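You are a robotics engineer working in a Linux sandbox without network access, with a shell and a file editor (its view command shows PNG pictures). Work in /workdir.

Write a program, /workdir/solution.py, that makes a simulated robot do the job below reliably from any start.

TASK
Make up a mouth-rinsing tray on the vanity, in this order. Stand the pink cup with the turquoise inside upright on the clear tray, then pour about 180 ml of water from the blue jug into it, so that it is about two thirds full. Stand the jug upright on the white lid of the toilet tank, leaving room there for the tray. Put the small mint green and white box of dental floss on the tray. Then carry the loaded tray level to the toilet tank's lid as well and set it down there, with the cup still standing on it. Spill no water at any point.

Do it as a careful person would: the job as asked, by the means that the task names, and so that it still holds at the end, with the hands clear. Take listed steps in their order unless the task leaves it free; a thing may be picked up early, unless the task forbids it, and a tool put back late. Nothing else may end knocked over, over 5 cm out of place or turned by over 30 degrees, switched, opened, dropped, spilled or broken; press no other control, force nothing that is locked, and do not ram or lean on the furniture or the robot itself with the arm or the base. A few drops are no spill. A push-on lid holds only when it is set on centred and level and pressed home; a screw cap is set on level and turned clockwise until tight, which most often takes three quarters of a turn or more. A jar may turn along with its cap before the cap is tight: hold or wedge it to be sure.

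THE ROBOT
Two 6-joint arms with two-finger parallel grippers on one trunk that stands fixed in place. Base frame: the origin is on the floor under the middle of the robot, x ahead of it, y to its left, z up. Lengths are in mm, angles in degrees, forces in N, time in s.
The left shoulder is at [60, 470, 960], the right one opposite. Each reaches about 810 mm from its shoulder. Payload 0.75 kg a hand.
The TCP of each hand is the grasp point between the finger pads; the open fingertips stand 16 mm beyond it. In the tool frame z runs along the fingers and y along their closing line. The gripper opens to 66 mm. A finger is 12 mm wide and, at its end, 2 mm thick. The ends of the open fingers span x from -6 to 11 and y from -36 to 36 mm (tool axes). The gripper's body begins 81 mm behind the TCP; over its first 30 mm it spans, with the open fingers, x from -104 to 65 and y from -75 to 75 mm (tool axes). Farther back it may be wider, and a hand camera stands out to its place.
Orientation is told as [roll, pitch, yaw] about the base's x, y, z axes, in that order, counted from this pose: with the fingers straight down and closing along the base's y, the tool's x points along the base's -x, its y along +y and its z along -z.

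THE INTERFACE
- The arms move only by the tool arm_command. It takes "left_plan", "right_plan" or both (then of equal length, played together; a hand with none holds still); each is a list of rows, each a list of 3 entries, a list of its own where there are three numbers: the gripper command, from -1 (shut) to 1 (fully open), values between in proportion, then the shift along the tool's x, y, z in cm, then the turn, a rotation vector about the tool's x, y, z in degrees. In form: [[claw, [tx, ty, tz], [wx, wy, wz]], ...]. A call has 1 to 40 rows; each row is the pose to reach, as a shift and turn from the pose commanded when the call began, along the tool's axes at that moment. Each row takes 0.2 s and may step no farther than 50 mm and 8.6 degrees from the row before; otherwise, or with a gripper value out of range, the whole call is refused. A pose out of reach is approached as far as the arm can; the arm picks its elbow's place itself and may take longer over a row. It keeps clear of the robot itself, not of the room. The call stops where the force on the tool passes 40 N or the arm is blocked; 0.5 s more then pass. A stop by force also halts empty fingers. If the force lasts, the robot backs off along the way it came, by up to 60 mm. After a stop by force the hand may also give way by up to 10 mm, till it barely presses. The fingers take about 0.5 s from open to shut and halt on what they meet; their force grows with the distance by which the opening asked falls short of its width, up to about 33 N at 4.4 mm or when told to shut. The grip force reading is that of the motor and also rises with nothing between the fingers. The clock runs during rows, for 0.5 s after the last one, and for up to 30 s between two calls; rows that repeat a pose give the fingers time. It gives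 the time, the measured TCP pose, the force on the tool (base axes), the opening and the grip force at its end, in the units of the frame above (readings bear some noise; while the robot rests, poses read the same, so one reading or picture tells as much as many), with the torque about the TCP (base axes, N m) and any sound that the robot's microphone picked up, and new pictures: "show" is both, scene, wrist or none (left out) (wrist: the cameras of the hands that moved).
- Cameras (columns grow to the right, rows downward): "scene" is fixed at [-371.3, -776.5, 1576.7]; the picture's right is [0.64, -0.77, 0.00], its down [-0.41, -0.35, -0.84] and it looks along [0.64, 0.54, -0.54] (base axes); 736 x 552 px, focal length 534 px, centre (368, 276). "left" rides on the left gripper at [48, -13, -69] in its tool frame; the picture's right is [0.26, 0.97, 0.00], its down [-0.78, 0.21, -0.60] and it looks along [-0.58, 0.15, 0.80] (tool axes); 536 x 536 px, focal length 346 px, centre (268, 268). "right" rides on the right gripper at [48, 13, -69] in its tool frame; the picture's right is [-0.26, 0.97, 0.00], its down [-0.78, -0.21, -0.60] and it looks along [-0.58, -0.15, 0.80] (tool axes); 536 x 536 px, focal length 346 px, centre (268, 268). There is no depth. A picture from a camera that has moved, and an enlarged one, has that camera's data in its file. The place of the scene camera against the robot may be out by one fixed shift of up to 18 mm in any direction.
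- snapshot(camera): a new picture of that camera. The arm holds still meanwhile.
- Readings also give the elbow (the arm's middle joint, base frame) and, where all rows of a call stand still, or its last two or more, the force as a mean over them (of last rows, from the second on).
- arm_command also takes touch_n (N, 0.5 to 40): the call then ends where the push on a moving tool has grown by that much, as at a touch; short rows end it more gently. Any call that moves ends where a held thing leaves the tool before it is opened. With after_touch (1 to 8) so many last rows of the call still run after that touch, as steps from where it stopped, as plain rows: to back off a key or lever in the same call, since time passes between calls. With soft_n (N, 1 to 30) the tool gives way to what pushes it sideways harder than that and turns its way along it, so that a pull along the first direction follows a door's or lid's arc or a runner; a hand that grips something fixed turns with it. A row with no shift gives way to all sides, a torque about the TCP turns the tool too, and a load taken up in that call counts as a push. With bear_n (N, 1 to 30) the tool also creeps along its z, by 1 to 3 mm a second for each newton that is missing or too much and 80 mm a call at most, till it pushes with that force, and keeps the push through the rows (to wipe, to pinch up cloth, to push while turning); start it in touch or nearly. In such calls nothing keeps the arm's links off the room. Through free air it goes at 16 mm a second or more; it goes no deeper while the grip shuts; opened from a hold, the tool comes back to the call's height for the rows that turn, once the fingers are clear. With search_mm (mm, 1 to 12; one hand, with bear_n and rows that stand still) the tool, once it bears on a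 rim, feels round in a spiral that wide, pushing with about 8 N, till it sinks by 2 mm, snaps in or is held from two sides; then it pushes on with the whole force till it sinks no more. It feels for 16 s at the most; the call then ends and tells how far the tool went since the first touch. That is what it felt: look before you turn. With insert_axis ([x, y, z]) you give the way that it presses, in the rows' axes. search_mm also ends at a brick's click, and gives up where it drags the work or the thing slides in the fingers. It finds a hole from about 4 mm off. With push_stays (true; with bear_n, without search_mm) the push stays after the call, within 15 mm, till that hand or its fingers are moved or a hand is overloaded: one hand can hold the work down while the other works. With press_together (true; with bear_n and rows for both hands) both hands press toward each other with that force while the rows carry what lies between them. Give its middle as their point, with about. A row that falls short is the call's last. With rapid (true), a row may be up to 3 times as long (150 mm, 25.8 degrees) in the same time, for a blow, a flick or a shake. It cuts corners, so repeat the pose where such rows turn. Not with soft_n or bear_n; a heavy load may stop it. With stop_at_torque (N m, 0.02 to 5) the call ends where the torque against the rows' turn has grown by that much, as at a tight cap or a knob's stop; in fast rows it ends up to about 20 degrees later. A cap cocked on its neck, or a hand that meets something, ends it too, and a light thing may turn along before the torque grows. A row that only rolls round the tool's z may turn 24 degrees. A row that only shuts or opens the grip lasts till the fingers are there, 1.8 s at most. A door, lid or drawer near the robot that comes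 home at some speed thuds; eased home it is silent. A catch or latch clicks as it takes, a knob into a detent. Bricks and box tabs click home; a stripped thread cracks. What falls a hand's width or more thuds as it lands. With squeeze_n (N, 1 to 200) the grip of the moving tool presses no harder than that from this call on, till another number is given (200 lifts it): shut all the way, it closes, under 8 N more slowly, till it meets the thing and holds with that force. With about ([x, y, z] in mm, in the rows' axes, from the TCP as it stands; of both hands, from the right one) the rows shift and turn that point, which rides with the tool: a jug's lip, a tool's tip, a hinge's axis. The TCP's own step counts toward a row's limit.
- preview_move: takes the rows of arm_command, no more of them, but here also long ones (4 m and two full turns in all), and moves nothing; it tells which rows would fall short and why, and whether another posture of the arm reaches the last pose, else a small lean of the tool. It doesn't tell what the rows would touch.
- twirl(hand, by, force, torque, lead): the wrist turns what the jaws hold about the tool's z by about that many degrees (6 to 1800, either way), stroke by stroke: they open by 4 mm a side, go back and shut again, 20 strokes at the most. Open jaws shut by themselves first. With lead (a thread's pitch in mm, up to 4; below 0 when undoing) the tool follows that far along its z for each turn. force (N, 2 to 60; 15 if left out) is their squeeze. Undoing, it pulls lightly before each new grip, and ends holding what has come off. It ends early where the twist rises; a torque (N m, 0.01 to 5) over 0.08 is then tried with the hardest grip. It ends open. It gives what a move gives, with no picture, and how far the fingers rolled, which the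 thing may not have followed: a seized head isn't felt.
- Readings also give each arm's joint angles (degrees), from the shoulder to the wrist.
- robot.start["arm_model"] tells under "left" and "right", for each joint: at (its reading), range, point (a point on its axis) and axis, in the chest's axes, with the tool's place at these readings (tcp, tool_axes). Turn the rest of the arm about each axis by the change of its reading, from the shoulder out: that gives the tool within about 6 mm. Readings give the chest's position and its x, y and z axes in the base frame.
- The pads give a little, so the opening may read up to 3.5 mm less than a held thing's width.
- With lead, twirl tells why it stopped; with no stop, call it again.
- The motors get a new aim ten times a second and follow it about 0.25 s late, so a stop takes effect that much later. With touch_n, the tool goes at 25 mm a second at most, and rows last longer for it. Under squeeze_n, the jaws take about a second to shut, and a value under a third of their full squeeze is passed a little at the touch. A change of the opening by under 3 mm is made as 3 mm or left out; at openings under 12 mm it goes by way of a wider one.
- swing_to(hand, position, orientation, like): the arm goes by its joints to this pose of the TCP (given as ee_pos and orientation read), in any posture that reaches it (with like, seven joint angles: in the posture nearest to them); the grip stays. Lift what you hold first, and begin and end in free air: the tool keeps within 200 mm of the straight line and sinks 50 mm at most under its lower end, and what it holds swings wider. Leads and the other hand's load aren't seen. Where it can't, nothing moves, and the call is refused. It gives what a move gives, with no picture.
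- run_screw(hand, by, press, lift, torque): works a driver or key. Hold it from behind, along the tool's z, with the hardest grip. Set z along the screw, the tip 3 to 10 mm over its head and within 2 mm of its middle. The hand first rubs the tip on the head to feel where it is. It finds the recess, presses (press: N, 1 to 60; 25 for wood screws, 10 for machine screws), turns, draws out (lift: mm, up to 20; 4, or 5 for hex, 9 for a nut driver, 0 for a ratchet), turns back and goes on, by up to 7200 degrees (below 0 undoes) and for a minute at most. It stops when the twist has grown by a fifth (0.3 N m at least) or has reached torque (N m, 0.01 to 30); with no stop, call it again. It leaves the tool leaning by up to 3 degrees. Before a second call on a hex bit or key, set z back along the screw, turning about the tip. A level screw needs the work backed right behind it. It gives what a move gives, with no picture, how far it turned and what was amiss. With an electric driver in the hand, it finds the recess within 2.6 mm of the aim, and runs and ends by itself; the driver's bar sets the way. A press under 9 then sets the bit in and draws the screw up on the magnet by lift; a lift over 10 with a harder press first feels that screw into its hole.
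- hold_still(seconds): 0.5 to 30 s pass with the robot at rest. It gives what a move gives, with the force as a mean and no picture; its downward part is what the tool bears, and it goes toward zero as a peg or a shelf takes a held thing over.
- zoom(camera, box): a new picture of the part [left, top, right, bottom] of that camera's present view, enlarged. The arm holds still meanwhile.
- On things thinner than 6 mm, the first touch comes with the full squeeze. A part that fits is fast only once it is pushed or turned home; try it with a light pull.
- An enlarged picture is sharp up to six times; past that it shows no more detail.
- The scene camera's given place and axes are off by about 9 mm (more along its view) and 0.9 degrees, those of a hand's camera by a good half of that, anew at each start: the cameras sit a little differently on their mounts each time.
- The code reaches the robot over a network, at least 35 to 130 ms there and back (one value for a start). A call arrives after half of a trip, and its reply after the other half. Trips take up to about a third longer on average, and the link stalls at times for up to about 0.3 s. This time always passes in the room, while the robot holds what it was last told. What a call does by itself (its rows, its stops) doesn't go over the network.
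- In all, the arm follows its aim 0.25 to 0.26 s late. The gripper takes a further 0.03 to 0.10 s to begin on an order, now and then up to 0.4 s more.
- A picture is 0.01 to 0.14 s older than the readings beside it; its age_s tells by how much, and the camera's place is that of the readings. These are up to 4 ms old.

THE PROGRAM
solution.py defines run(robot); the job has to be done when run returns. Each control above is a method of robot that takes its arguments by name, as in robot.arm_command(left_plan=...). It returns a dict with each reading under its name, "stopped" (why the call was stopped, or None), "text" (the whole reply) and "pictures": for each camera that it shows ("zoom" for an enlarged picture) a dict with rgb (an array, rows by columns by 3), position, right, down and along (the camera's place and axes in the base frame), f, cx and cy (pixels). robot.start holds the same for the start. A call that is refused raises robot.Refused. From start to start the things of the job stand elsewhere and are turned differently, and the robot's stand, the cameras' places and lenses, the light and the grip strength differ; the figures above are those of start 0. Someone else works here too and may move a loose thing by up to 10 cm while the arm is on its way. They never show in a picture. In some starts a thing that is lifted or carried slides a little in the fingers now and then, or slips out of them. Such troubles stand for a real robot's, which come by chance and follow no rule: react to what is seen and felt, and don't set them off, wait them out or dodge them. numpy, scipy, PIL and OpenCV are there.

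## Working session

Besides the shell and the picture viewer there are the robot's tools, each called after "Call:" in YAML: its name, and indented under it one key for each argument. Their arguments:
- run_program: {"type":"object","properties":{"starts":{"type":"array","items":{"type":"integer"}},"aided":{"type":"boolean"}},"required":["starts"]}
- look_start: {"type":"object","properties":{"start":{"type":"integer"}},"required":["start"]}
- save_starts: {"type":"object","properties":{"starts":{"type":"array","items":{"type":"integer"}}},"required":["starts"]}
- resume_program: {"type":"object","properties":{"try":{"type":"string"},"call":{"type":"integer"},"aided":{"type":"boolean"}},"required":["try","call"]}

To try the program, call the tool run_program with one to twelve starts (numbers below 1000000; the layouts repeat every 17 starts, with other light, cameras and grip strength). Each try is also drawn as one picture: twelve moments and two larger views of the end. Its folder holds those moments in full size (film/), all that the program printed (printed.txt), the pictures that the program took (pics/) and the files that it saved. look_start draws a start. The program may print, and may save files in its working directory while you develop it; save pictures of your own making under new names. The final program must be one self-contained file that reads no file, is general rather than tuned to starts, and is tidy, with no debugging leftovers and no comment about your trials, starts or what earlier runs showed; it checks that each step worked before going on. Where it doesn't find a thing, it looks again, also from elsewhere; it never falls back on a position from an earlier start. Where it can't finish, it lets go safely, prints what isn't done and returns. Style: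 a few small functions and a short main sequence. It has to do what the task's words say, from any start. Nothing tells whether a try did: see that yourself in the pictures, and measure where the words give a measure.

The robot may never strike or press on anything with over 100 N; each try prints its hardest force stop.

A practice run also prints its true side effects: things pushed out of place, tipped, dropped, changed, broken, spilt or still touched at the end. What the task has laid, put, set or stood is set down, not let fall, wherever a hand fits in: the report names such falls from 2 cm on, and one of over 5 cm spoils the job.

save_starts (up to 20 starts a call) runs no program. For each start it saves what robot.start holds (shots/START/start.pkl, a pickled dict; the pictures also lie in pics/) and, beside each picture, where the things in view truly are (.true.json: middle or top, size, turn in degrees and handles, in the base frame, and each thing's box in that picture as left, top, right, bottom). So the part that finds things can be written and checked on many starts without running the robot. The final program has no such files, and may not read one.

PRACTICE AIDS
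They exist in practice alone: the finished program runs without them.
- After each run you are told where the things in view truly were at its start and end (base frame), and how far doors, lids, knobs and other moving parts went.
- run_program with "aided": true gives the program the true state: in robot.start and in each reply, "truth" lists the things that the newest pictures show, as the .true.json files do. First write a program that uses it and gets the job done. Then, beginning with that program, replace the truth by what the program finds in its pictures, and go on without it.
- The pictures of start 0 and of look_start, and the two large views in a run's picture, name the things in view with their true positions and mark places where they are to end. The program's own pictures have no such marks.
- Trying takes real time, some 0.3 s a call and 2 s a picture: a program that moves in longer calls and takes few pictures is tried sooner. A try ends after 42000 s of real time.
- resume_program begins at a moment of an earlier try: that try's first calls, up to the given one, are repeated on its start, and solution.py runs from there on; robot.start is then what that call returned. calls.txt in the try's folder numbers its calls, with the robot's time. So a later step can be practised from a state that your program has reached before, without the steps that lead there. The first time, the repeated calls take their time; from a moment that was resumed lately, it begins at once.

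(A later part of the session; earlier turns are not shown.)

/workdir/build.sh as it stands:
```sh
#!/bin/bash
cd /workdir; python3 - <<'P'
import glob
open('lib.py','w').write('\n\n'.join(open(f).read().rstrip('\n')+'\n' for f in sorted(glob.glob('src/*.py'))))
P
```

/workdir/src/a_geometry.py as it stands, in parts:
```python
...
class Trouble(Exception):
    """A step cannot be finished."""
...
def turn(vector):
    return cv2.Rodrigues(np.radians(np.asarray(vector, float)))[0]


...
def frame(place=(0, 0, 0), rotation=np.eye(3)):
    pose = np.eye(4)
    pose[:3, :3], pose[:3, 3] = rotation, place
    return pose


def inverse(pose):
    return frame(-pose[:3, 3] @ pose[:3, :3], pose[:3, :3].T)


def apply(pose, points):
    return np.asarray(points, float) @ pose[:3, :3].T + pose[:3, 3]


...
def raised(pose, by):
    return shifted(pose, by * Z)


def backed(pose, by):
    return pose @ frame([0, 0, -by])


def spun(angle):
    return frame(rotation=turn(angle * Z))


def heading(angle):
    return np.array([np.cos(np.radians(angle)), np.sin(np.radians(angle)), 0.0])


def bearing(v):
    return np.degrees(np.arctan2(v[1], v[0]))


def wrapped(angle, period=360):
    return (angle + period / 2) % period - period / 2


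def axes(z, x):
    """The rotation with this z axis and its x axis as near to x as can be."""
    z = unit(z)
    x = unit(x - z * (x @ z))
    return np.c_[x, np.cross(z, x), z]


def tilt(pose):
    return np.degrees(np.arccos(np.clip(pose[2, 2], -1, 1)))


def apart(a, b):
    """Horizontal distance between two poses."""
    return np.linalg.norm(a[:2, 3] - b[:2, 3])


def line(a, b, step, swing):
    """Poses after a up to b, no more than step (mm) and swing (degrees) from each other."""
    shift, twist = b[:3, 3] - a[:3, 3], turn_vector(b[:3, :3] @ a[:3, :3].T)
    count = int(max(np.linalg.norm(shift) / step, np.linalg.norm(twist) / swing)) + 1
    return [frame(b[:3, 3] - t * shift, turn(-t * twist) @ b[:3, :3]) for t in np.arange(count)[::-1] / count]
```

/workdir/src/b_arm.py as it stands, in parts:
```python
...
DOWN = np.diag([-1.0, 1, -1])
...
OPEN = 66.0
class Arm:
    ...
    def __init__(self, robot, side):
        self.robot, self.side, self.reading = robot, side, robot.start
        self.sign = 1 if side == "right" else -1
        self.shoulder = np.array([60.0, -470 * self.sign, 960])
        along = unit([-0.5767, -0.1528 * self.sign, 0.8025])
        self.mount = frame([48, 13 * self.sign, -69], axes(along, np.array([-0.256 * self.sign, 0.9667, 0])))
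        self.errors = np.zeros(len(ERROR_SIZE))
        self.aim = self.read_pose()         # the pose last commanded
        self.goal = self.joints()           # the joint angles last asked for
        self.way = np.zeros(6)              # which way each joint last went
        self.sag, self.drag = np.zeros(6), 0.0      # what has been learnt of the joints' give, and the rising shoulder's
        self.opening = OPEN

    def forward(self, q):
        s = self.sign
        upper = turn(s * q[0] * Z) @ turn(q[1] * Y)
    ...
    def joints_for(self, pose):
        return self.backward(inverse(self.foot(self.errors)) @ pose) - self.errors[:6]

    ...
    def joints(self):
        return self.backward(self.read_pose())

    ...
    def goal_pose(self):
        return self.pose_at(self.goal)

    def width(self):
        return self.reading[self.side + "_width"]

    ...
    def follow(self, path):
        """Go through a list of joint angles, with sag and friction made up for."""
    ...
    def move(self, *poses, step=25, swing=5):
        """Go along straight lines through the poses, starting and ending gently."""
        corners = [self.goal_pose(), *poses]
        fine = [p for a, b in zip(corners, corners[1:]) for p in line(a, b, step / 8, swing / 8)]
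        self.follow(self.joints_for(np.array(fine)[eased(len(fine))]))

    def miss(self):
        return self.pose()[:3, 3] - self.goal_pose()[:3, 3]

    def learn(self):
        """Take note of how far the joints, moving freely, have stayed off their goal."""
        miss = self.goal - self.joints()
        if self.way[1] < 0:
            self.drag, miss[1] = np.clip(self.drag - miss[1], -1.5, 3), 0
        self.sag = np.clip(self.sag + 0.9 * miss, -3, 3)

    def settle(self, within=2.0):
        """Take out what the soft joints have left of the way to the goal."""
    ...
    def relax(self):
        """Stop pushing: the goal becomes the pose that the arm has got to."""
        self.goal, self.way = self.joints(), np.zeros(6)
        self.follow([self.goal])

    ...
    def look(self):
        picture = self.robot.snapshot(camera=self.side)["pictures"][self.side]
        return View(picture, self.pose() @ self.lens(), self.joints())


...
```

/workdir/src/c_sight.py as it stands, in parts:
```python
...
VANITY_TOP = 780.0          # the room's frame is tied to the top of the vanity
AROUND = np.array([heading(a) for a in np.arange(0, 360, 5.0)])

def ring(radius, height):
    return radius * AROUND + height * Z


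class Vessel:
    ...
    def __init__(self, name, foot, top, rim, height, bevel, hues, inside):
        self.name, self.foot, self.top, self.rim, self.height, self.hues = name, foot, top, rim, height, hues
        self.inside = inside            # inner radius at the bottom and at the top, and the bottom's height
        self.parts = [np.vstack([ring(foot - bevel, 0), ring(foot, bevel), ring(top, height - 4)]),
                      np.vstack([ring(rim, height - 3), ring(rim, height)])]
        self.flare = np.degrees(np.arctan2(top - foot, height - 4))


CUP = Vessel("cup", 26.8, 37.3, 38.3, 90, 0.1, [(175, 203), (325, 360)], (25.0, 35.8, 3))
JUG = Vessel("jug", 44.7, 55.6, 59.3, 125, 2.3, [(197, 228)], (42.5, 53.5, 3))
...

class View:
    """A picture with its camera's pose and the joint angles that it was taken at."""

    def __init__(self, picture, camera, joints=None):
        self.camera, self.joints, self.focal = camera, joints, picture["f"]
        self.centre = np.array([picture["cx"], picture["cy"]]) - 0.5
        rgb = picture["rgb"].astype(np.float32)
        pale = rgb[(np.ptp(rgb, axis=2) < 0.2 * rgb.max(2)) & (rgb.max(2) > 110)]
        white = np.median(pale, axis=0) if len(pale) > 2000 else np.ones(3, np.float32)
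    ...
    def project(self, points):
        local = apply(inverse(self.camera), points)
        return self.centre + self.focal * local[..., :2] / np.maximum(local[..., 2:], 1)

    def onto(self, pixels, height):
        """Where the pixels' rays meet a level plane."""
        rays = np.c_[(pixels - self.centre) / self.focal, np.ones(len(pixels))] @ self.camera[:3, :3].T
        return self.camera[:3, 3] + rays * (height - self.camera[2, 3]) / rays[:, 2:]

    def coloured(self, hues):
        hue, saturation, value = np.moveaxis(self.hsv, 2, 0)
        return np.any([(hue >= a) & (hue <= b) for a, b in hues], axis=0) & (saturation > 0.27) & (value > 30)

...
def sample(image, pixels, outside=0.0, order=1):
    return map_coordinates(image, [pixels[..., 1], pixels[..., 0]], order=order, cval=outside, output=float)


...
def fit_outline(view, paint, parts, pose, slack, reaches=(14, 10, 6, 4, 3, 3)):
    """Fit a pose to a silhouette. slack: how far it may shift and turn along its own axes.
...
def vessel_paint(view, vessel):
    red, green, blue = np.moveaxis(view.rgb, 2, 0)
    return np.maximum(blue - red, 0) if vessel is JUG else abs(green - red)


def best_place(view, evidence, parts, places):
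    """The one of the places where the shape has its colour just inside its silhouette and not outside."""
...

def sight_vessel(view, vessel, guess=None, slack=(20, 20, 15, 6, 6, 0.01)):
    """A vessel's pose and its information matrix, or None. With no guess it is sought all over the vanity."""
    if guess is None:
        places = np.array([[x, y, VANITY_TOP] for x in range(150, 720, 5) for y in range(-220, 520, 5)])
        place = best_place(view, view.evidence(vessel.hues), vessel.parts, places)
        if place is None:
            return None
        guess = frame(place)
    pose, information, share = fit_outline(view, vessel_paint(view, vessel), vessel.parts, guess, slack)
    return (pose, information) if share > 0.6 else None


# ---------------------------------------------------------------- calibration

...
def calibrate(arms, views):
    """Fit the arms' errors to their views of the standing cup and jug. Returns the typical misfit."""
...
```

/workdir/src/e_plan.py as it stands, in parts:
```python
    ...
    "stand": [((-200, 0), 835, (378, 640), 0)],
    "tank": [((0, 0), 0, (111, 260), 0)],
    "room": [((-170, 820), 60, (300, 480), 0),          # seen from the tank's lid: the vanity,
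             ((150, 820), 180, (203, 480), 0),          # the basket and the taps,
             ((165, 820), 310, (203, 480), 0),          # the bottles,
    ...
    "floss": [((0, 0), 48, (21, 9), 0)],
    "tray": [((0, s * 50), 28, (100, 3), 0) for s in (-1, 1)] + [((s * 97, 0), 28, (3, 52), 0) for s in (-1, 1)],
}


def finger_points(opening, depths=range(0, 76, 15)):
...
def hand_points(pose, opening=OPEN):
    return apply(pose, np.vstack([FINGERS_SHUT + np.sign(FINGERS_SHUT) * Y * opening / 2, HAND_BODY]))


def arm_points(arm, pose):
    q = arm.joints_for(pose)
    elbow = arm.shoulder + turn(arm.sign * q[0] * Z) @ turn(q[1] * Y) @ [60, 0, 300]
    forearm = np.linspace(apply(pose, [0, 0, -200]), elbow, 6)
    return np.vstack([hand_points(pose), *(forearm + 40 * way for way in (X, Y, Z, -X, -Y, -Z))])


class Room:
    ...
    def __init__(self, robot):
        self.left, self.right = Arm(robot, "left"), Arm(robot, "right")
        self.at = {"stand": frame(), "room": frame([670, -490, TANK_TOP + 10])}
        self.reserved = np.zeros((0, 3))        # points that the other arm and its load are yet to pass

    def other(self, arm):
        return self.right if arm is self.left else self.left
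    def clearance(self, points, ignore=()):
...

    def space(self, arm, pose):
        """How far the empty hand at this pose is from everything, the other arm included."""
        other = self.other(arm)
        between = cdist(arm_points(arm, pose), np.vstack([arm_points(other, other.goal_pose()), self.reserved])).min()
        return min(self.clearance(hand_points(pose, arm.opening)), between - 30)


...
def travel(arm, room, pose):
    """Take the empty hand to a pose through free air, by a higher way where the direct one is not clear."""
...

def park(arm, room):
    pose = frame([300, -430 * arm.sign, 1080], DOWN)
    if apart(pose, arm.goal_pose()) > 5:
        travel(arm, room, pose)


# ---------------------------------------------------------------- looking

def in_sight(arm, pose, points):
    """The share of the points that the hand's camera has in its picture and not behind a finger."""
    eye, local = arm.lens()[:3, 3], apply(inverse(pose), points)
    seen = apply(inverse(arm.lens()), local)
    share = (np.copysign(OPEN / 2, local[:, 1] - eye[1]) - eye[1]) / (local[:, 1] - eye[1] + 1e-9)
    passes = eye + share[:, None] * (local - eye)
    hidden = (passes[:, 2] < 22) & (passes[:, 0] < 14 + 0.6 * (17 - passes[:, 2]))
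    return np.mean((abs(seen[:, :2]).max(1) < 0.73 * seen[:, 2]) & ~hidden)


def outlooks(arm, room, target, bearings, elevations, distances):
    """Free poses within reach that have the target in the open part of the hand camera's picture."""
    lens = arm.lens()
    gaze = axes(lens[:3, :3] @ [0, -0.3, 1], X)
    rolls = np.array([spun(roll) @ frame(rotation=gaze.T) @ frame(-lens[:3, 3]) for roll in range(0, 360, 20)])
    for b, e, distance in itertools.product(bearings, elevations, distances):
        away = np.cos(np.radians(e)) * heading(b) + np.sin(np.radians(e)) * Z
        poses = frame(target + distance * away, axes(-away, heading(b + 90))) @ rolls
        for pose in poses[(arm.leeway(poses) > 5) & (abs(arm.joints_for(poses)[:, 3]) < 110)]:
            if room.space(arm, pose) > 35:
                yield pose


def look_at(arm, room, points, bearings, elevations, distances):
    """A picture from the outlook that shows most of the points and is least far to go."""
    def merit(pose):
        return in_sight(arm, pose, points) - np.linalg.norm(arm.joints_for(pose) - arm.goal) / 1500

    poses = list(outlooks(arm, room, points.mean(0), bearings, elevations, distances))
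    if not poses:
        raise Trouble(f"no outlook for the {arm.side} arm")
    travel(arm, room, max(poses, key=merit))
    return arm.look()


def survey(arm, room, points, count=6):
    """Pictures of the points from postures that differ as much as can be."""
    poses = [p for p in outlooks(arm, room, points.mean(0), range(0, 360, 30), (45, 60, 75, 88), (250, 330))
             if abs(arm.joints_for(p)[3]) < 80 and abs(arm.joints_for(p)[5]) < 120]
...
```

View /workdir/pics/m.png

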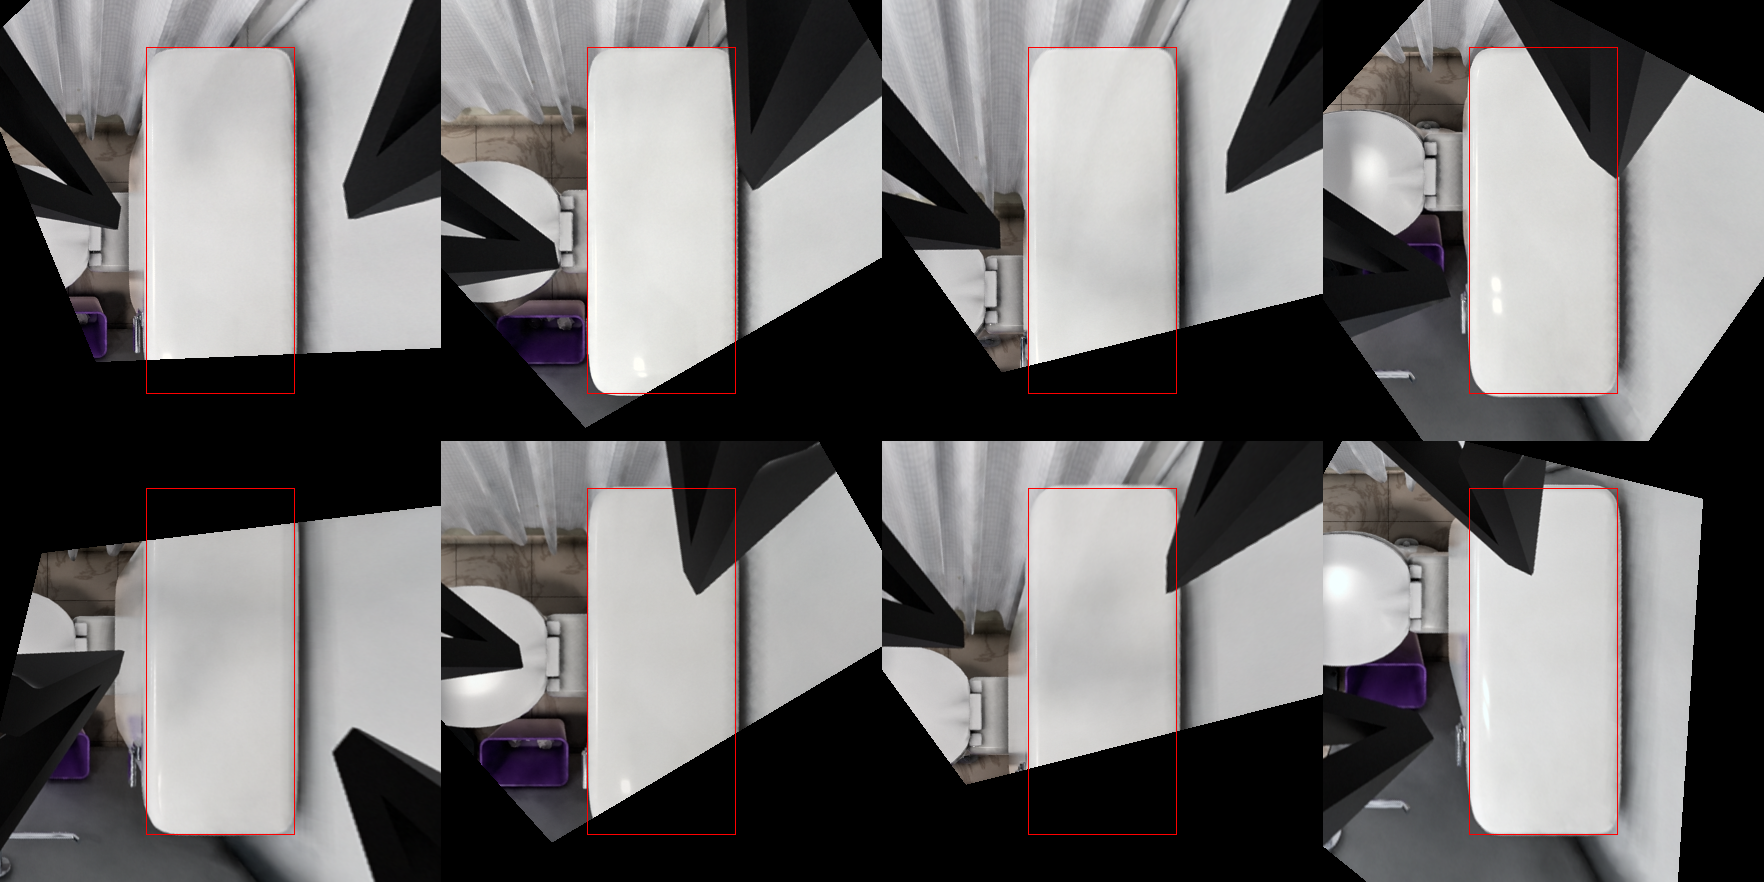

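```bash
cd /workdir && mkdir -p dev/old && cp -r src dev/old/src_1 && cp solution.py dev/s012.py && python3 - <<'E'
import re
def sub(path,a,b,count=1):
    s=open(path).read(); assert a in s,(path,a); open(path,'w').write(s.replace(a,b,count))
# geometry
sub('src/a_geometry.py','''def line(a, b, step, swing):''','''def upright(pose, height):
    """The pose stood straight, with its origin at a height."""
    return frame([*pose[:2, 3], height]) @ spun(bearing(pose[:, 0]))


def line(a, b, step, swing):''')
# arm
sub('src/b_arm.py','''        self.opening = OPEN

''','''        self.opening = OPEN
        self.hold = None                    # what the fingers hold, and how

''')
sub('src/b_arm.py','''        """Stop pushing: the goal becomes the pose that the arm has got to."""
        self.goal, self.way = self.joints(), np.zeros(6)''','''        """Stop pushing and lifting: the goal becomes the pose that the arm has got to."""
        self.goal, self.way, self.sag, self.drag = self.joints(), np.zeros(6), np.zeros(6), 0.0''')
# sight
s=open('src/c_sight.py').read()
i,j=s.index('def sight_vessel'),s.index('# ---------------------------------------------------------------- calibration')
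s=s[:i]+'''def sight_vessel(view, vessel, near=VANITY, span=370, slack=LOOSE):
    """The pose and information matrix of a vessel that stands within span of the pose near, or None."""
    steps = np.arange(-span, span + 1, min(5, span / 10))
    places = near[:3, 3] + np.array([[x, y, 0] for x in steps for y in steps])
    place = best_place(view, view.evidence(vessel.hues), vessel.parts, places)
    if place is None:
        return None
    pose, information, share = fit_outline(view, vessel_paint(view, vessel), vessel.parts, frame(place), slack)
    return (pose, information) if share > 0.6 else None


'''+s[j:]
s=s.replace('''AROUND = np.array''','''VANITY = frame([400, 130, VANITY_TOP])      # about its middle
AROUND = np.array''',1)
s=s.replace('''class View:''','''LOOSE = (20, 20, 15, 6, 6, 0.01)            # how far a fit may shift and turn a thing
STANDING = (20, 20, 2, 0.1, 0.1, 0.01)


class View:''',1)
s=s.replace('''        self.flare =''','''        self.points = np.vstack([ring(foot + (rim - foot) * t, height * t)[::4] for t in np.linspace(0, 1, 4)])
        self.flare =''',1)
open('src/c_sight.py','w').write(s)
E
cat > src/d_find.py <<'E'
# ---------------------------------------------------------------- telling where things stand

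TRAY_SIZE, TRAY_FLOOR = np.array([200.0, 105, 28]), 4.0
TANK_SIZE, TANK_TOP = np.array([222.0, 520]), 720.0
FLOSS_SIZE, FLOSS_LID = np.array([42.0, 18, 48]), 12.0
MINT = [(140, 174)]
HANDLE = np.array([[r, 0, 117] for r in range(66, 90, 4)] + [[87, 0, z] for z in range(45, 117, 6)], float)


def slab(length, width, corner, low, high):
    """Corner points of a box whose upright edges are rounded."""
    flat = corner * AROUND[1::3] + np.sign(AROUND[1::3]) * [length / 2 - corner, width / 2 - corner, 0]
    return np.vstack([flat + low * Z, flat + high * Z])


def grid(length, width, height):
    return np.array([[x * length, y * width, height] for x in np.linspace(-0.5, 0.5, 7) for y in np.linspace(-0.5, 0.5, 7)])


def from_above(view, image, middle, span, scale):
    """An image laid out on the level plane through middle, scale mm to the cell, x across and y down."""
    steps = scale * np.arange(-round(span / scale), round(span / scale) + 1)
    points = middle + steps[None, :, None] * X + steps[:, None, None] * Y
    return sample(image, view.project(points)).astype(np.float32)


def find_rectangle(views, layer, middle, span, size, yaws, scale):
    """The level rectangle within span of middle that most stands out from what is around it, on all four sides.

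    layer: gives an image of a view in which it stands out, and the part to go by. Returns a pose and a score.
    """
    reach = span + np.hypot(*size) / 2 + 8 * scale
    layers = [[from_above(view, a, middle, reach, scale) for a in layer(view)] for view in views]
    count, best = len(layers[0][0]), (-np.inf,)
    half = np.round(np.asarray(size) / 2 / scale).astype(int)
    within = np.hypot(*(np.mgrid[:count, :count] - count // 2)) * scale <= span
    for yaw in yaws:
        spin, sides = cv2.getRotationMatrix2D((count // 2, count // 2), yaw, 1), np.zeros((4, count, count), np.float32)
        for pair in layers:
            image, usable = (cv2.warpAffine(a, spin, (count, count)) for a in pair)
            usable = cv2.erode(usable, np.ones((7, 7)))
            for k in range(4):
                smooth = cv2.GaussianBlur(np.rot90(image, k).copy(), (0, 0), 4, sigmaY=1.2)
                step = np.roll(smooth, -2, 0) - np.roll(smooth, 2, 0)
                side = cv2.blur(np.rot90(usable, k) * step / np.hypot(step, 1), (int(half[k % 2] * 0.8) * 2 + 1, 1))
                sides[k] += np.rot90(np.roll(side, half[1 - k % 2], 0), -k)
        total = within * np.sqrt(np.maximum(sides / len(layers), 0) + 0.01).mean(0) ** 2
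        row, column = np.unravel_index(total.argmax(), total.shape)
        if total[row, column] > best[0]:
            offset = (np.array([column, row, count // 2]) - count // 2) * scale
            best = total[row, column], frame(middle, turn(yaw * Z)) @ frame(offset)
    return best[1], best[0]


def tint_layer(view):
    """How greenish the pale parts of a view are: the clear tray shows by its tint."""
    tint = np.log(view.rgb[..., 1].clip(20) / view.rgb[..., 0].clip(20)).clip(-0.1, 0.1)
    return tint / 0.015, (view.hsv[..., 2] > 100) & (view.hsv[..., 1] < 0.25)


def bright_layer(view):
    fingers = cv2.morphologyEx(view.dark.astype(np.uint8), cv2.MORPH_OPEN, np.ones((9, 9)))
    return np.log(view.hsv[..., 2].clip(20)) / 0.1, 1 - fingers


def sight_tray(views, near, span):
    rim, yaws = raised(near, TRAY_SIZE[2]), np.arange(-90, 90, 2.0)
    for reach, scale in ((span, 2.0), (6, 0.8)):
        rim, score = find_rectangle(views, tint_layer, rim[:3, 3], reach, TRAY_SIZE[:2], yaws, scale)
        yaws = bearing(rim[:, 0]) + np.arange(-2, 2.1, 0.4)
        print('tray score', score)
    return raised(rim, -TRAY_SIZE[2]) if score > 0.1 else None


def sight_tank(views, near, span):
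    edge, score = find_rectangle(views, bright_layer, near[:3, 3] - 5 * Z, span, TANK_SIZE, range(-10, 11), 2.5)
    print('tank score', score)
    return raised(edge, 5) if score > 0.35 else None


def sight_floss(view, near, span):
    """The pose of the foot of the standing floss box, by its mint green lid, or None."""
    lid = [np.vstack([slab(*FLOSS_SIZE[:2], 4, FLOSS_SIZE[2] - FLOSS_LID, FLOSS_SIZE[2] - 2.5),
                      slab(*FLOSS_SIZE[:2] - 4, 3, FLOSS_SIZE[2], FLOSS_SIZE[2])])]
    paint = np.maximum(view.rgb[..., 1] - view.rgb[..., 0], 0)
    count, labels, stats, _ = cv2.connectedComponentsWithStats(view.coloured(MINT).astype(np.uint8))
    for label in sorted(range(1, count), key=lambda k: -stats[k, cv2.CC_STAT_AREA])[:8]:
        points = view.onto(np.argwhere(labels == label)[:, ::-1], near[2, 3] + FLOSS_SIZE[2] - 4)[:, :2]
        if len(points) < 80 or np.linalg.norm(points.mean(0) - near[:2, 3]) > span + 10:
            continue
        spread, ways = np.linalg.eigh(np.cov(points.T))
        if 8 ** 2 < spread[1] < 18 ** 2:
            guess = frame([*points.mean(0), near[2, 3]], turn(bearing(ways[:, 1]) * Z))
            pose, _, share = fit_outline(view, paint, lid, guess, (8, 8, 0.3, 0.1, 0.1, 20), (8, 6, 4, 3, 3))
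            if share > 0.5:
                return pose
    return None


def handle_bearing(views, jug):
    """Which way the standing jug's handle points."""
    bearings = np.arange(-180, 180, 2.0)
    points = np.array([HANDLE @ turn(b * Z).T for b in bearings]) + jug[:3, 3]
    votes = 0
    for view in views:
        evidence = view.evidence(JUG.hues)
        body = view.project(apply(jug, np.vstack(JUG.parts))).astype(np.int32)
        cv2.fillConvexPoly(evidence, cv2.convexHull(body), 0)
        votes += sample(evidence, view.project(points)).mean(1)
    return bearings[gaussian_filter1d(votes, 1, mode="wrap").argmax()]


def sight(name, views, near, span):
    """The pose of a thing that stands within span of the pose near, or None."""
    if name in ("tray", "tank"):
        return (sight_tray if name == "tray" else sight_tank)(views, near, span)
    if name == "floss":
        poses = [pose for view in views if (pose := sight_floss(view, near, span)) is not None]
    else:
        poses = [found[0] for view in views if (found := sight_vessel(view, VESSELS[name], near, span, STANDING))]
    if not poses:
        return None
    place = frame([*np.median(poses, axis=0)[:2, 3], near[2, 3]])
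    yaw = bearing(near[:, 0])
    if name == "floss":
        yaw += wrapped(bearing(poses[-1][:, 0]) - yaw, 180)
    elif name == "jug" and len(views) > 1:
        yaw = handle_bearing(views, place)
    return place @ spun(yaw)


# ---------------------------------------------------------------- measuring water

def bore(vessel, height):
    bottom, top, floor = vessel.inside
    return np.interp(height, (floor, vessel.height), (bottom, top))


def volume(vessel, level):
    """The water (ml) in an upright vessel that is filled to a level."""
    heights = np.linspace(vessel.inside[2], level, 100)
    return np.pi * np.mean(bore(vessel, heights) ** 2) * np.ptp(heights) / 1000


def capacity(angle):
    """The water (ml) that the jug keeps when it is tipped by an angle."""
    heights = np.linspace(JUG.inside[2], JUG.height, 100)
    radii = bore(JUG, heights)
    chord = np.clip((radii[-1] - (JUG.height - heights) / np.tan(np.radians(angle))) / radii, -1, 1)
    return np.mean(radii ** 2 * (np.arccos(chord) - chord * np.sqrt(1 - chord ** 2))) * np.ptp(heights) / 1000


def brim_angle(water):
    """How far the jug is tipped when this much water just reaches its lip."""
    return brentq(lambda angle: capacity(angle) - np.clip(water, 1, 850), 1, 89)


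def water_line(view, vessel, pose):
    """The height at which the far inner wall of a vessel turns grey, or None if it shows no such line."""
    heights = np.arange(vessel.height - 6, 20, -0.25)
    wall = bore(vessel, heights)[:, None, None] * AROUND + heights[:, None, None] * Z
    eye = apply(inverse(pose), view.camera[:3, 3])
    mouth = wall + (eye - wall) * (vessel.height - wall[..., 2:]) / (eye[2] - wall[..., 2:])
    open_to_view = np.linalg.norm(mouth[..., :2], axis=2) < vessel.inside[1] - 3
    grey = (view.rgb[..., 0] + 3) / (view.rgb.max(2) + 10)
    steps = 10 * gaussian_filter1d(sample(grey, view.project(apply(pose, wall))), 4, axis=0, order=1)
    scores = (steps.clip(-0.15, 0.15) * open_to_view).sum(1) / np.maximum(open_to_view.sum(1), 14)
    print('level', vessel.name, heights[scores.argmax()], scores.max().round(3), np.sort(scores[abs(heights - heights[scores.argmax()]) > 4])[-1].round(3))
    return heights[scores.argmax()] if scores.max() > 0.06 else None


def water_in(views, vessel, near):
    """The water (ml) in a standing vessel, or None."""
    lines = [water_line(view, vessel, found[0]) for view in views if (found := sight_vessel(view, vessel, near, 20))]
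    lines = [height for height in lines if height is not None]
    return volume(vessel, np.median(lines)) if lines else None
E
sed -i 's/^JUG = Vessel\(.*\)$/JUG = Vessel\1\nVESSELS = {"cup": CUP, "jug": JUG}/' src/c_sight.py
python3 - <<'E'
s=open('/workdir/src/e_plan.py').read()
def sub(a,b):
    global s
    assert a in s,a
    s=s.replace(a,b,1)
sub('''    "tank": [((0, 0), 0, (111, 260), 0)],
    "room": [((-170, 820), 60, (300, 480), 0),          # seen from the tank's lid: the vanity,
             ((150, 820), 180, (203, 480), 0),          # the basket and the taps,''','''    "tank": [((0, 0), 0, (111, 260), 0),                # the tank's lid and, as seen from there,
             ((-170, 820), 60, (300, 480), 0)],         # the vanity,
    "room": [((150, 820), 180, (203, 480), 0),          # the basket and the taps,''')
sub('''    "tray": [((0, s * 50), 28, (100, 3), 0) for s in (-1, 1)] + [((s * 97, 0), 28, (3, 52), 0) for s in (-1, 1)],
}
''','''    "tray": [((0, s * 50), 28, (100, 3), 0) for s in (-1, 1)] + [((s * 97, 0), 28, (3, 52), 0) for s in (-1, 1)],
}
TWINS = {"jug": "handle", "tank": "room"}       # shapes that share a pose
''')
sub('''        self.at = {"stand": frame(), "room": frame([670, -490, TANK_TOP + 10])}
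        self.reserved = np.zeros((0, 3))        # points that the other arm and its load are yet to pass

''','''        self.at = {"stand": frame()}
        self.note("tank", frame([690, -480, TANK_TOP]))     # a rough place to keep clear of and to look at
        self.reserved = np.zeros((0, 3))        # points that the other arm and its load are yet to pass
        self.water = {"cup": 0.0}

    def note(self, name, pose):
        self.at[name] = self.at[TWINS.get(name, name)] = pose

''')
sub('''    def space(self, arm, pose):
        """How far the empty hand at this pose is from everything, the other arm included."""
        other = self.other(arm)
        between = cdist(arm_points(arm, pose), np.vstack([arm_points(other, other.goal_pose()), self.reserved])).min()
''','''    def others_points(self, arm):
        """Points of the other arm and its load."""
        other = self.other(arm)
        load = [apply(other.goal_pose() @ inverse(other.hold.grip), other.hold.load.points)] if other.hold else []
        return np.vstack([arm_points(other, other.goal_pose()), self.reserved, *load])

    def space(self, arm, pose):
        """How far the empty hand at this pose is from everything, the other arm included."""
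        between = cdist(arm_points(arm, pose), self.others_points(arm)).min()
''')
sub('''def park(arm, room):
    pose = frame([300, -430 * arm.sign, 1080], DOWN)
    if apart(pose, arm.goal_pose()) > 5:''','''def park(arm, room):
    """Take the hand out of the way, if it is empty."""
    pose = frame([300, -430 * arm.sign, 1080], DOWN)
    if not arm.hold and apart(pose, arm.goal_pose()) > 5:''')
i=s.index('# ---------------------------------------------------------------- looking')
s=s[:i]+'''# ---------------------------------------------------------------- looking

LOOKS = {       # what to have in the picture, from how many places, at which elevations and distances
    "cup": (CUP.points, 2, (50, 62), (240,)),
    "jug": (np.vstack([JUG.points, ring(95, 100)[::4]]), 3, (45, 56), (300,)),
    "floss": (grid(110, 110, 40), 2, (60, 75), (230,)),
    "tray": (grid(230, 150, 28), 2, (70, 88), (240, 280)),
    "tank": (grid(260, 560, 0), 3, (55, 75), (420, 480)),
}
SEARCH = [frame([x, y, VANITY_TOP]) for x, y in ((335, -10), (300, 200), (530, 0), (300, 380), (450, 200))]


def in_sight(arm, pose, points, blockers):
    """The share of the points that the hand's camera has in its picture, behind neither a finger nor a blocker."""
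    eye, local = arm.lens()[:3, 3], apply(inverse(pose), points)
    seen = apply(inverse(arm.lens()), local)
    share = (np.copysign(OPEN / 2, local[:, 1] - eye[1]) - eye[1]) / (local[:, 1] - eye[1] + 1e-9)
    passes = eye + share[:, None] * (local - eye)
    hidden = (passes[:, 2] < 22) & (passes[:, 0] < 14 + 0.6 * (17 - passes[:, 2]))
    blockers, far = apply(inverse(pose), blockers) - eye, np.linalg.norm(local - eye, axis=1, keepdims=True)
    along = (local - eye) / far @ blockers.T
    hidden |= ((np.sum(blockers ** 2, axis=1) - along ** 2 < 14 ** 2) & (along > 0) & (along < far)).any(1)
    return np.mean((abs(seen[:, :2]).max(1) < 0.73 * seen[:, 2]) & ~hidden)


def outlooks(arm, room, target, bearings, elevations, distances):
    """Free poses within reach that have the target in the open part of the hand camera's picture."""
    lens = arm.lens()
    gaze = axes(lens[:3, :3] @ [0, -0.3, 1], X)
    rolls = np.array([spun(roll) @ frame(rotation=gaze.T) @ frame(-lens[:3, 3]) for roll in range(0, 360, 20)])
    for b, e, distance in itertools.product(bearings, elevations, distances):
        away = np.cos(np.radians(e)) * heading(b) + np.sin(np.radians(e)) * Z
        poses = frame(target + distance * away, axes(-away, heading(b + 90))) @ rolls
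        q = abs(arm.joints_for(poses))
        for pose in poses[(arm.leeway(poses) > 5) & (q[:, 3] < 85) & (q[:, 5] < 135)]:
            if room.space(arm, pose) > 35:
                yield pose


def survey(arm, room, points, count, elevations, distances, bearings=range(0, 360, 30)):
    """Pictures that show the points well, from postures that differ as much as can be."""
    poses = list(outlooks(arm, room, points.mean(0), bearings, elevations, distances))
    if not poses:
        return []
    other = room.other(arm)
    blockers = arm_points(other, other.goal_pose())
    shares = np.array([in_sight(arm, pose, points, blockers) for pose in poses])
    poses = np.array(poses)[shares >= shares.max() - 0.05 * count]
    postures = arm.joints_for(poses)
    chosen, weighted = [abs(postures - arm.goal).max(1).argmin()], postures * [1, 1.5, 1, 1, 1.5, 0.4]
    while len(chosen) < count:
        chosen.append(cdist(weighted, weighted[chosen]).min(1).argmax())
    views = []
    while chosen:
        nearest = min(chosen, key=lambda i: abs(postures[i] - arm.goal).max())
        chosen.remove(nearest)
        travel(arm, room, poses[nearest])
        views.append(arm.look())
    return views


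def find(arm, room, name):
    """Look for a thing where it was last seen, then elsewhere, and note its pose. Returns the views of it."""
    park(room.other(arm), room)
    points, count, elevations, distances = LOOKS[name]
    places = [room.at[name]] * 2 + SEARCH if name in room.at else SEARCH[name == "floss":] + SEARCH[:1]
    for tries in range(len(places)):
        near = places.pop(0)
        views = survey(arm, room, apply(near, points), count + (tries > 0), elevations, distances)
        if views and (pose := sight(name, views, near, 170)) is not None:
            room.note(name, pose)
            if apart(pose, near) < 70:
                return views
            places.insert(0, pose)
    raise Trouble(f"the {name} is not to be seen")


def get_bearings(room):
    """Calibrate both arms on the cup and the jug, wherever these stand, and find the other things."""
    arms = room.left, room.right
    views = {arm.side: [arm.look()] for arm in arms}
    for _ in range(4):
        for vessel in (CUP, JUG):
            if found := [f for view in views["left"] + views["right"] if (f := sight_vessel(view, vessel))]:
                room.note(vessel.name, upright(found[-1][0], VANITY_TOP))
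        points = np.vstack([apply(room.at[name], vessel.points) if name in room.at else apply(VANITY, grid(400, 500, 0))
                            for name, vessel in VESSELS.items()])
        for arm in arms:
            park(room.other(arm), room)
            views[arm.side] = survey(arm, room, points, 6, (45, 60, 75, 88), (250, 330))
        misfit = calibrate(arms, views)
        print('misfit', misfit)
        if misfit < 5:
            break
    else:
        raise Trouble("the pictures of the cup and the jug do not agree")
    for name in VESSELS:
        if (pose := sight(name, views["left"] + views["right"], room.at[name], 100)) is not None:
            room.note(name, pose)
    for arm, name in ((room.right, "tank"), (room.right, "tray"), (room.left, "floss")):
        find(arm, room, name)
'''
open('/workdir/src/e_plan.py','w').write(s)
E
cat > src/f_grip.py <<'E'
# ---------------------------------------------------------------- gripping and carrying

def wall_grips(place, flare, pitches, depth):
    """Ways to pinch a wall that faces +x and leans out by flare, at a place that lies depth under its rim.

    The hand is pitched along the wall, with the middle of the fingers' touch at that place.
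    """
    out, up = turn(flare * Y) @ X, turn(flare * Y) @ Z
    for pitch, flip in itertools.product(sorted({*pitches, *np.negative(pitches)}), (1, -1)):
        down = -turn(pitch * out) @ up
        rotation = axes(down, flip * np.cross(out, down))
        middle = 2.5 * rotation[1, 0] + np.clip(17 * down[1], -4.5, 4.5) + 0.9 * depth * down[1] / down[2]
        yield frame(place - middle * Y, rotation)


def rim_grips(vessel, radius, depth, pitches, step):
    grips = list(wall_grips(np.array([radius, 0, vessel.height - depth]), vessel.flare, pitches, depth))
    return [spun(around) @ grip for around in range(0, 360, step) for grip in grips]


@dataclass
class Load:
    """How a thing is carried."""
    name: str
    grips: list             # the hand's possible poses in the thing's frame
    opening: float
    squeeze: float
    widths: tuple           # what the fingers' opening may read while they hold it
    points: np.ndarray
    along: tuple = ()       # what goes with it


@dataclass
class Hold:
    """A load in a hand."""
    load: Load
    grip: np.ndarray        # the hand's pose in the load's frame
    origin: np.ndarray      # where the load was taken from
    parts: dict             # the poses, in the load's frame, of all that is carried


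CUP_LOAD = Load("cup", rim_grips(CUP, 35, 6, (0, 15, 30), 20), 26, 20, (0.8, 12), CUP.points)
JUG_LOAD = Load("jug", rim_grips(JUG, 50, 14, range(25, 46, 5), 10), 32, 200, (1.5, 14),
                np.vstack([JUG.points, HANDLE[::3] + 8 * X]), ("handle",))
FLOSS_LOAD = Load("floss", [spun(around) @ grip for around in (90, 270)
                            for grip in wall_grips(np.array([0, 0, 32.0]), 0, (0, 15, 30, 45), 0)],
                  36, 15, (12, 24), slab(*FLOSS_SIZE[:2], 4, 0, FLOSS_SIZE[2])[::2])
TRAY_LOAD = Load("tray", [spun(around) @ grip for around in (90, 270) for along in range(-20, 21, 10)
                          for grip in wall_grips(np.array([49.5, along, 22]), 10, (25, 35, 45), 0)],
                 20, 200, (-1, 8), np.vstack([grid(*TRAY_SIZE), CUP.points]), ("cup", "floss"))


def comfort(arm, room, load, grip, route):
    """The least that is to spare with the load along a route: degrees of a joint, or mm from other things."""
    hands, carried = route @ grip, (load.name, *load.along)
    if abs(np.diff(arm.joints_for(hands), axis=0)).max() > 180:
        return -np.inf
    return min(arm.leeway(hands).min(),
               room.clearance(np.vstack([hand_points(pose, load.opening / 2) for pose in hands]), carried),
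               room.clearance(np.vstack([apply(p, load.points) for p in route if tilt(p) < 5]), (*carried, "tank")))


def in_steps(poses):
    return np.array([poses[0]] + [p for a, b in zip(poses, poses[1:]) for p in line(a, b, 25, 8)])


def open_grips(arm, room, load, start):
    """The grips that the hand can get to with the load standing at start."""
    poses = start @ np.array(load.grips)
    for k in np.flatnonzero(np.minimum(arm.leeway(poses), arm.leeway(backed(poses, 55))) > 0):
        points = [hand_points(backed(poses[k], by), opening) for by, opening in
                  ((0, load.opening), (25, load.opening), (55, OPEN))]
        if room.clearance(np.vstack(points), [load.name]) > 5:
            yield load.grips[k]


def carried_pose(arm):
    return arm.goal_pose() @ inverse(arm.hold.grip)


def plan(arm, room, load, ways):
    """The most comfortable grip and route, or None. ways(start, grip) gives the routes to choose from."""
    def merit(spare, grip):
        return min(spare, 16) + 0.3 * tilt(grip) if spare > (-4 if arm.hold else 0) else -np.inf

    start = carried_pose(arm) if arm.hold else room.at[load.name]
    grips = [arm.hold.grip] if arm.hold else open_grips(arm, room, load, start)
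    options = [(grip, np.array([start, *route])) for grip in grips for route in ways(start, grip)]
    if not options:
        return None
    leeways = arm.leeway(np.vstack([route @ grip for grip, route in options])).reshape(len(options), -1).min(1)
    best, best_merit = None, -np.inf
    for leeway, (grip, route) in sorted(zip(leeways, options), key=lambda o: -merit(o[0], o[1][0]) - o[0] / 50):
        if merit(leeway, grip) > best_merit + 1 and merit(comfort(arm, room, load, grip, route), grip) > best_merit + 1:
            if (value := merit(comfort(arm, room, load, grip, in_steps(route)), grip)) > best_merit:
                best, best_merit = (grip, route), value
    return best


def route_for(arm, room, ways):
    if found := plan(arm, room, arm.hold.load, ways):
        return found[1]
    raise Trouble(f"no way to carry the {arm.hold.load.name}")


def ways_to(ends, rises=(45, 115)):
    """Routes that go up, across at one height above the vanity, and down to one of the ends."""
    return lambda start, grip: ([upright(start, VANITY_TOP + rise), upright(end, VANITY_TOP + rise), end]
                                for rise in rises for end in ends)


def holds(arm):
    return arm.hold.load.widths[0] < arm.width() < arm.hold.load.widths[1]


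def carry(arm, *poses, step=15):
    """Take the load along straight lines through the poses."""
    arm.move(*(np.array(poses) @ arm.hold.grip), step=step, swing=step / 5)
    arm.learn()
    if not holds(arm):
        raise Trouble(f"the {arm.hold.load.name} is not in the fingers")


def approach(arm, room, load, ways):
    """Bring the hand close to a thing that is still where it was seen. Returns the grip and the thing's pose."""
    park(room.other(arm), room)
    mark = "cup" if load is TRAY_LOAD else load.name        # from close by the tray is told by the cup on it
    for _ in range(3):
        if not (found := plan(arm, room, load, ways)):
            raise Trouble(f"no way to take the {load.name}")
        grip, start = found[0], room.at[load.name]
        travel(arm, room, backed(start @ grip, 55))
        arm.learn()
        seen = sight(mark, [arm.look()], room.at[mark], 20)
        print('approach', load.name, 180 - tilt(grip), None if seen is None else (seen[:3, 3] - room.at[mark][:3, 3]).round(1))
        if seen is not None and apart(seen, room.at[mark]) < 12:
            return grip, seen @ inverse(room.at[mark]) @ start
        for name in {mark, load.name}:
            find(arm, room, name)
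    raise Trouble(f"the {load.name} is not where it was seen")


def take(arm, room, load, ways):
    """Grip a thing so that one of the ways is open to it, and lift it. Does nothing if it is held already."""
    if arm.hold:
        return
    grip, start = approach(arm, room, load, ways)
    arm.grip(load.opening)
    arm.move(backed(start @ grip, 25), step=12)
    arm.learn()
    arm.move(start @ grip, step=8)
    arm.settle()
    arm.grip(0, load.squeeze)
    print('width', arm.width())
    back = inverse(room.at[load.name])
    arm.hold = Hold(load, grip, start, {name: back @ room.at.pop(name) for name in (load.name, *load.along)})
    carry(arm, raised(start, 40), step=8)


def release(arm, room):
    """Open the fingers, draw them back and note where the load was left."""
    hold, arm.hold = arm.hold, None
    left_at = arm.pose() @ inverse(hold.grip)
    base = VANITY_TOP if left_at[2, 3] > VANITY_TOP - 30 else TANK_TOP
    for name, part in hold.parts.items():
        room.at[name] = upright(left_at, base) @ part
    arm.grip(hold.load.opening)
    arm.move(backed(arm.goal_pose(), 55), step=12)
    arm.grip(OPEN)


def put(arm, room, route):
    """Carry the load along a route, lower it at the end until it stands, and let go."""
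    carry(arm, *route[1:-1])
    for height in (30, 14):
        carry(arm, raised(route[-1], height), step=8)
    for depth in range(-6, 40, 4):
        arm.move(raised(route[-1], -depth) @ arm.hold.grip, step=6)
        print('lower', depth, arm.miss().round(1))
        if arm.miss()[2] > 7:
            arm.relax()
            return release(arm, room)
    raise Trouble(f"nothing to stand the {arm.hold.load.name} on")


def refit(arm, view, vessel):
    """Correct the grip by where a view shows a vessel that the arm carries. Tells whether it did."""
    hand, part, paint = arm.pose(), arm.hold.parts[vessel.name], vessel_paint(view, vessel)
    swings = [frame(rotation=turn(by * way)) for way in (X, Y) for by in (-6, 6)]
    fits = [fit_outline(view, paint, vessel.parts, hand @ swing @ inverse(arm.hold.grip) @ part, LOOSE)
            for swing in (frame(), *swings)]
    pose, _, share = max(fits, key=lambda fit: fit[2])
    print('refit', vessel.name, [round(f[2], 2) for f in fits], 'tilt', round(tilt(pose), 1), 'was', round(tilt(hand @ inverse(arm.hold.grip) @ part), 1), (pose - hand @ inverse(arm.hold.grip) @ part)[:3, 3].round(1), 'w', arm.width())
    if share < 0.55:
        return False
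    believed = hand @ inverse(arm.hold.grip) @ part
    arm.hold.grip = part @ inverse(frame(pose[:3, 3], axes(pose[:3, 2], believed[:3, 0]))) @ hand
    return True
E
cat > src/g_pour.py <<'E'
# ---------------------------------------------------------------- pouring

DOSE = 180.0        # ml
HEAD = 6.2          # how far the jug is tipped beyond brimming while the water runs


def pouring(cup, towards, lip, angle):
    """The pose of the jug, tipped by angle towards a bearing over the point of its rim at bearing lip.

    As it tips, the lip comes over the cup's middle, as low as the jug's wall allows.
    """
    ahead, slope = np.interp(angle, (0, 20, 35), (-52, -20, 5)), np.radians(np.clip(85 - angle, 8, 50))
    height = (CUP.rim + 5) * np.tan(slope) + 5 / np.cos(slope) + np.interp(angle, (0, 35), (26, 0))
    place = cup[:3, 3] + ahead * heading(towards) + (CUP.height + height) * Z
    return frame(place, turn(towards * Z) @ turn(angle * Y)) @ frame([-JUG.top, 0, -JUG.height]) @ spun(-lip)


def pour_ways(room):
    """Routes of the jug to the cup and through the pour, with the hand across from the lip and the handle aside."""
    steepest = brim_angle(room.water["jug"] + room.water["cup"] - DOSE) + HEAD + 2
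    tips = [np.array([pouring(room.at["cup"], towards, 0, angle) for angle in (0, 20, 40, 58, steepest)])
            for towards in range(-180, 180, 15)]

    def ways(start, grip):
        for lip in bearing(grip[:3, 3]) + np.array([160, 180, 200]):
            if abs(wrapped(lip)) > 45:
                for poses, rise in itertools.product(tips @ spun(-lip), (50, 115)):
                    yield [upright(start, VANITY_TOP + rise), upright(poses[0], VANITY_TOP + rise), *poses]
    return ways


def watch_pour(room, towards, lip):
    """Bring the left camera to where it sees jug and cup, out of the pour's way, and find the cup from there."""
    left, right, cup = room.left, room.right, room.at["cup"]
    jugs = [pouring(cup, towards, lip, angle) for angle in (0, 20, 45, 60, 80)]
    room.reserved = np.vstack([arm_points(right, jug @ right.hold.grip) for jug in jugs]
                              + [apply(jug, JUG_LOAD.points) for jug in jugs])
    points = np.vstack([apply(cup, CUP.points), apply(jugs[2], JUG.points)])
    views = survey(left, room, points, 1, (42, 50), (270, 320), towards + np.array([-90, -75, -60, -45, 45, 60, 75, 90]))
    room.reserved = np.zeros((0, 3))
    seen = sight("cup", views, cup, 20)
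    if seen is None or apart(seen, cup) > 15:
        raise Trouble("the cup is not where it was seen")
    room.note("cup", seen)


def pour(room, towards, lip):
    """Pour what the cup lacks in one brisk go: a weak stream would cling to the jug and run down its wall."""
    def jug(angle):
        return pouring(room.at["cup"], towards, lip, angle)

    def tip(*angles):
        carry(right, *map(jug, angles), step=12)

    right, lack = room.right, DOSE - room.water["cup"]
    first, last = brim_angle(room.water["jug"]), brim_angle(room.water["jug"] - lack) + HEAD
    angles = np.unique([0, 10, 20, *(first - np.array([24, 18, 12, 6]))])
    try:
        for stage in (angles[:1], angles[1:-3], angles[-3:-1], angles[-1:], angles[-1:]):
            tip(*stage)
            seen = refit(right, room.left.look(), JUG)
        if not seen:
            raise Trouble("the jug's lip cannot be told")
        tip(angles[-1])
        right.settle(1.0)
        print('pour', room.water, first, last)
        rows = [first, first + 7, *np.linspace(first + 9, last, round(lack / 17)), *np.arange(last - 8, first - 14, -8)]
        room.water["cup"] = None
        right.follow([right.joints_for(jug(angle) @ right.hold.grip) for angle in rows])
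    finally:
        tip(*angles[angles < tilt(carried_pose(right)) + 1][::-1])
E
cat > src/h_job.py <<'E'
# ---------------------------------------------------------------- the steps of the job

def stands_on(room, name, base, half):
    """Whether a thing was last seen standing within half (x, y) of the middle of another."""
    return name in room.at and base in room.at and (abs((inverse(room.at[base]) @ room.at[name])[:2, 3]) < half).all()


def tray_places(room, places, turns):
    """Poses on the tray's floor, in a frame with y away from the wall that the right hand will take."""
    tray = room.at["tray"]
    tray = tray if tray[:3, 1] @ (tray[:3, 3] - room.right.shoulder) > 0 else tray @ spun(180)
    return [tray @ frame([x, y, TRAY_FLOOR]) @ spun(angle) for x, y in places for angle in turns]


def tank_places(room, xs, y, turns):
    return [room.at["tank"] @ frame([x, y, 0]) @ spun(angle) for x in xs for angle in turns]


def set_on_tray(room, load, places):
    """Stand a thing on the tray with the left hand. places() tells where, by the tray's newest pose."""
    take(room.left, room, load, ways_to(places()))
    find(room.right, room, "tray")
    park(room.right, room)
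    put(room.left, room, route_for(room.left, room, ways_to(places())))
    find(room.left, room, load.name)


def stand_cup(room):
    set_on_tray(room, CUP_LOAD, lambda: tray_places(room, [(0, 5)], range(0, 360, 20)))


def add_floss(room):
    turns = [0, 180, 90, 270, 75, 105, 255, 285]
    set_on_tray(room, FLOSS_LOAD, lambda: tray_places(room, [(-65, 0), (65, 0)], turns[2:]))


def ways_to_tank(room):
    return ways_to(tank_places(room, (-10, -30), -140, range(0, 360, 15)), (60, 115))


def fetch_jug(room):
    """Stand the jug where the right hand has room to take it."""
    spots = [room.at["tank"] @ frame([x, y, VANITY_TOP - TANK_TOP]) @ spun(angle)
             for x in range(-260, -139, 30) for y in (420, 450, 480) for angle in range(90, 201, 20)]
    ways = ways_to([spot for spot in spots if apart(spot, frame(room.right.shoulder)) < 660])
    arm = room.right if plan(room.right, room, JUG_LOAD, ways) else room.left
    take(arm, room, JUG_LOAD, ways)
    put(arm, room, route_for(arm, room, ways))


def fill_cup(room):
    def ways(start, grip):
        stows = [route[-1] @ grip for route in ways_to_tank(room)(start, grip)]
        return pour_ways(room)(start, grip) if right.leeway(np.array(stows)).max() > 3 else []

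    right = room.right
    if not right.hold:
        room.water["jug"] = water_in(find(right, room, "jug"), JUG, room.at["jug"])
        if room.water["jug"] is None:
            raise Trouble("no water is to be seen in the jug")
        if not plan(right, room, JUG_LOAD, ways):
            return fetch_jug(room)
        take(right, room, JUG_LOAD, ways)
    park(room.left, room)
    route = route_for(right, room, pour_ways(room))
    carry(right, *route[1:4])
    towards = bearing(route[-1][:, 2])
    lip, before = towards - bearing(route[3][:, 0]), room.water["cup"]
    watch_pour(room, towards, lip)
    pour(room, towards, lip)
    gauge_cup(room)
    room.water["jug"] -= room.water["cup"] - before


def gauge_cup(room):
    water = water_in([room.left.look()], CUP, room.at["cup"])
    if water is None:
        water = water_in(find(room.left, room, "cup"), CUP, room.at["cup"])
    if water is None:
        raise Trouble("no water is to be seen in the cup")
    print('water', water)
    room.water["cup"] = water


def stow_jug(room):
    take(room.right, room, JUG_LOAD, ways_to_tank(room))
    park(room.left, room)
    put(room.right, room, route_for(room.right, room, ways_to_tank(room)))
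    find(room.right, room, "jug")


def carry_tray(room):
    left, right = room.left, room.right
    ways = ways_to(tank_places(room, (-5, -25), 85, (90, 270, 82, 98, 262, 278)), (35,))
    views = find(right, room, "tray")
    if (cup := sight("cup", views, room.at["cup"], 120)) is not None:
        room.note("cup", cup)
    take(right, room, TRAY_LOAD, ways)
    for _ in range(2):
        views = survey(left, room, apply(carried_pose(right) @ right.hold.parts["cup"], CUP.points), 1, (30, 45), (260,))
        refit(right, views[0], CUP)
        carry(right, upright(carried_pose(right), VANITY_TOP + 35), step=6)
    park(left, room)
    put(right, room, route_for(right, room, ways))
    for name in ("cup", "floss"):
        find(right, room, name)


STEPS = [       # each step, what is amiss while it is not done, and how that is told
    (stand_cup, "the cup is not on the tray", lambda room: stands_on(room, "cup", "tray", (60, 22))),
    (fill_cup, "the cup is not filled", lambda room: (room.water["cup"] or 0) > DOSE - 25),
    (stow_jug, "the jug is not on the tank", lambda room: stands_on(room, "jug", "tank", (60, 200))),
    (add_floss, "the floss is not on the tray", lambda room: stands_on(room, "floss", "tray", (88, 42))),
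    (carry_tray, "the tray is not on the tank", lambda room: stands_on(room, "tray", "tank", (50, 150))),
]
E
./build.sh && python3 -c "import lib; print(len(lib.JUG_LOAD.grips),len(lib.TRAY_LOAD.grips))"
```

```text
720 120
```

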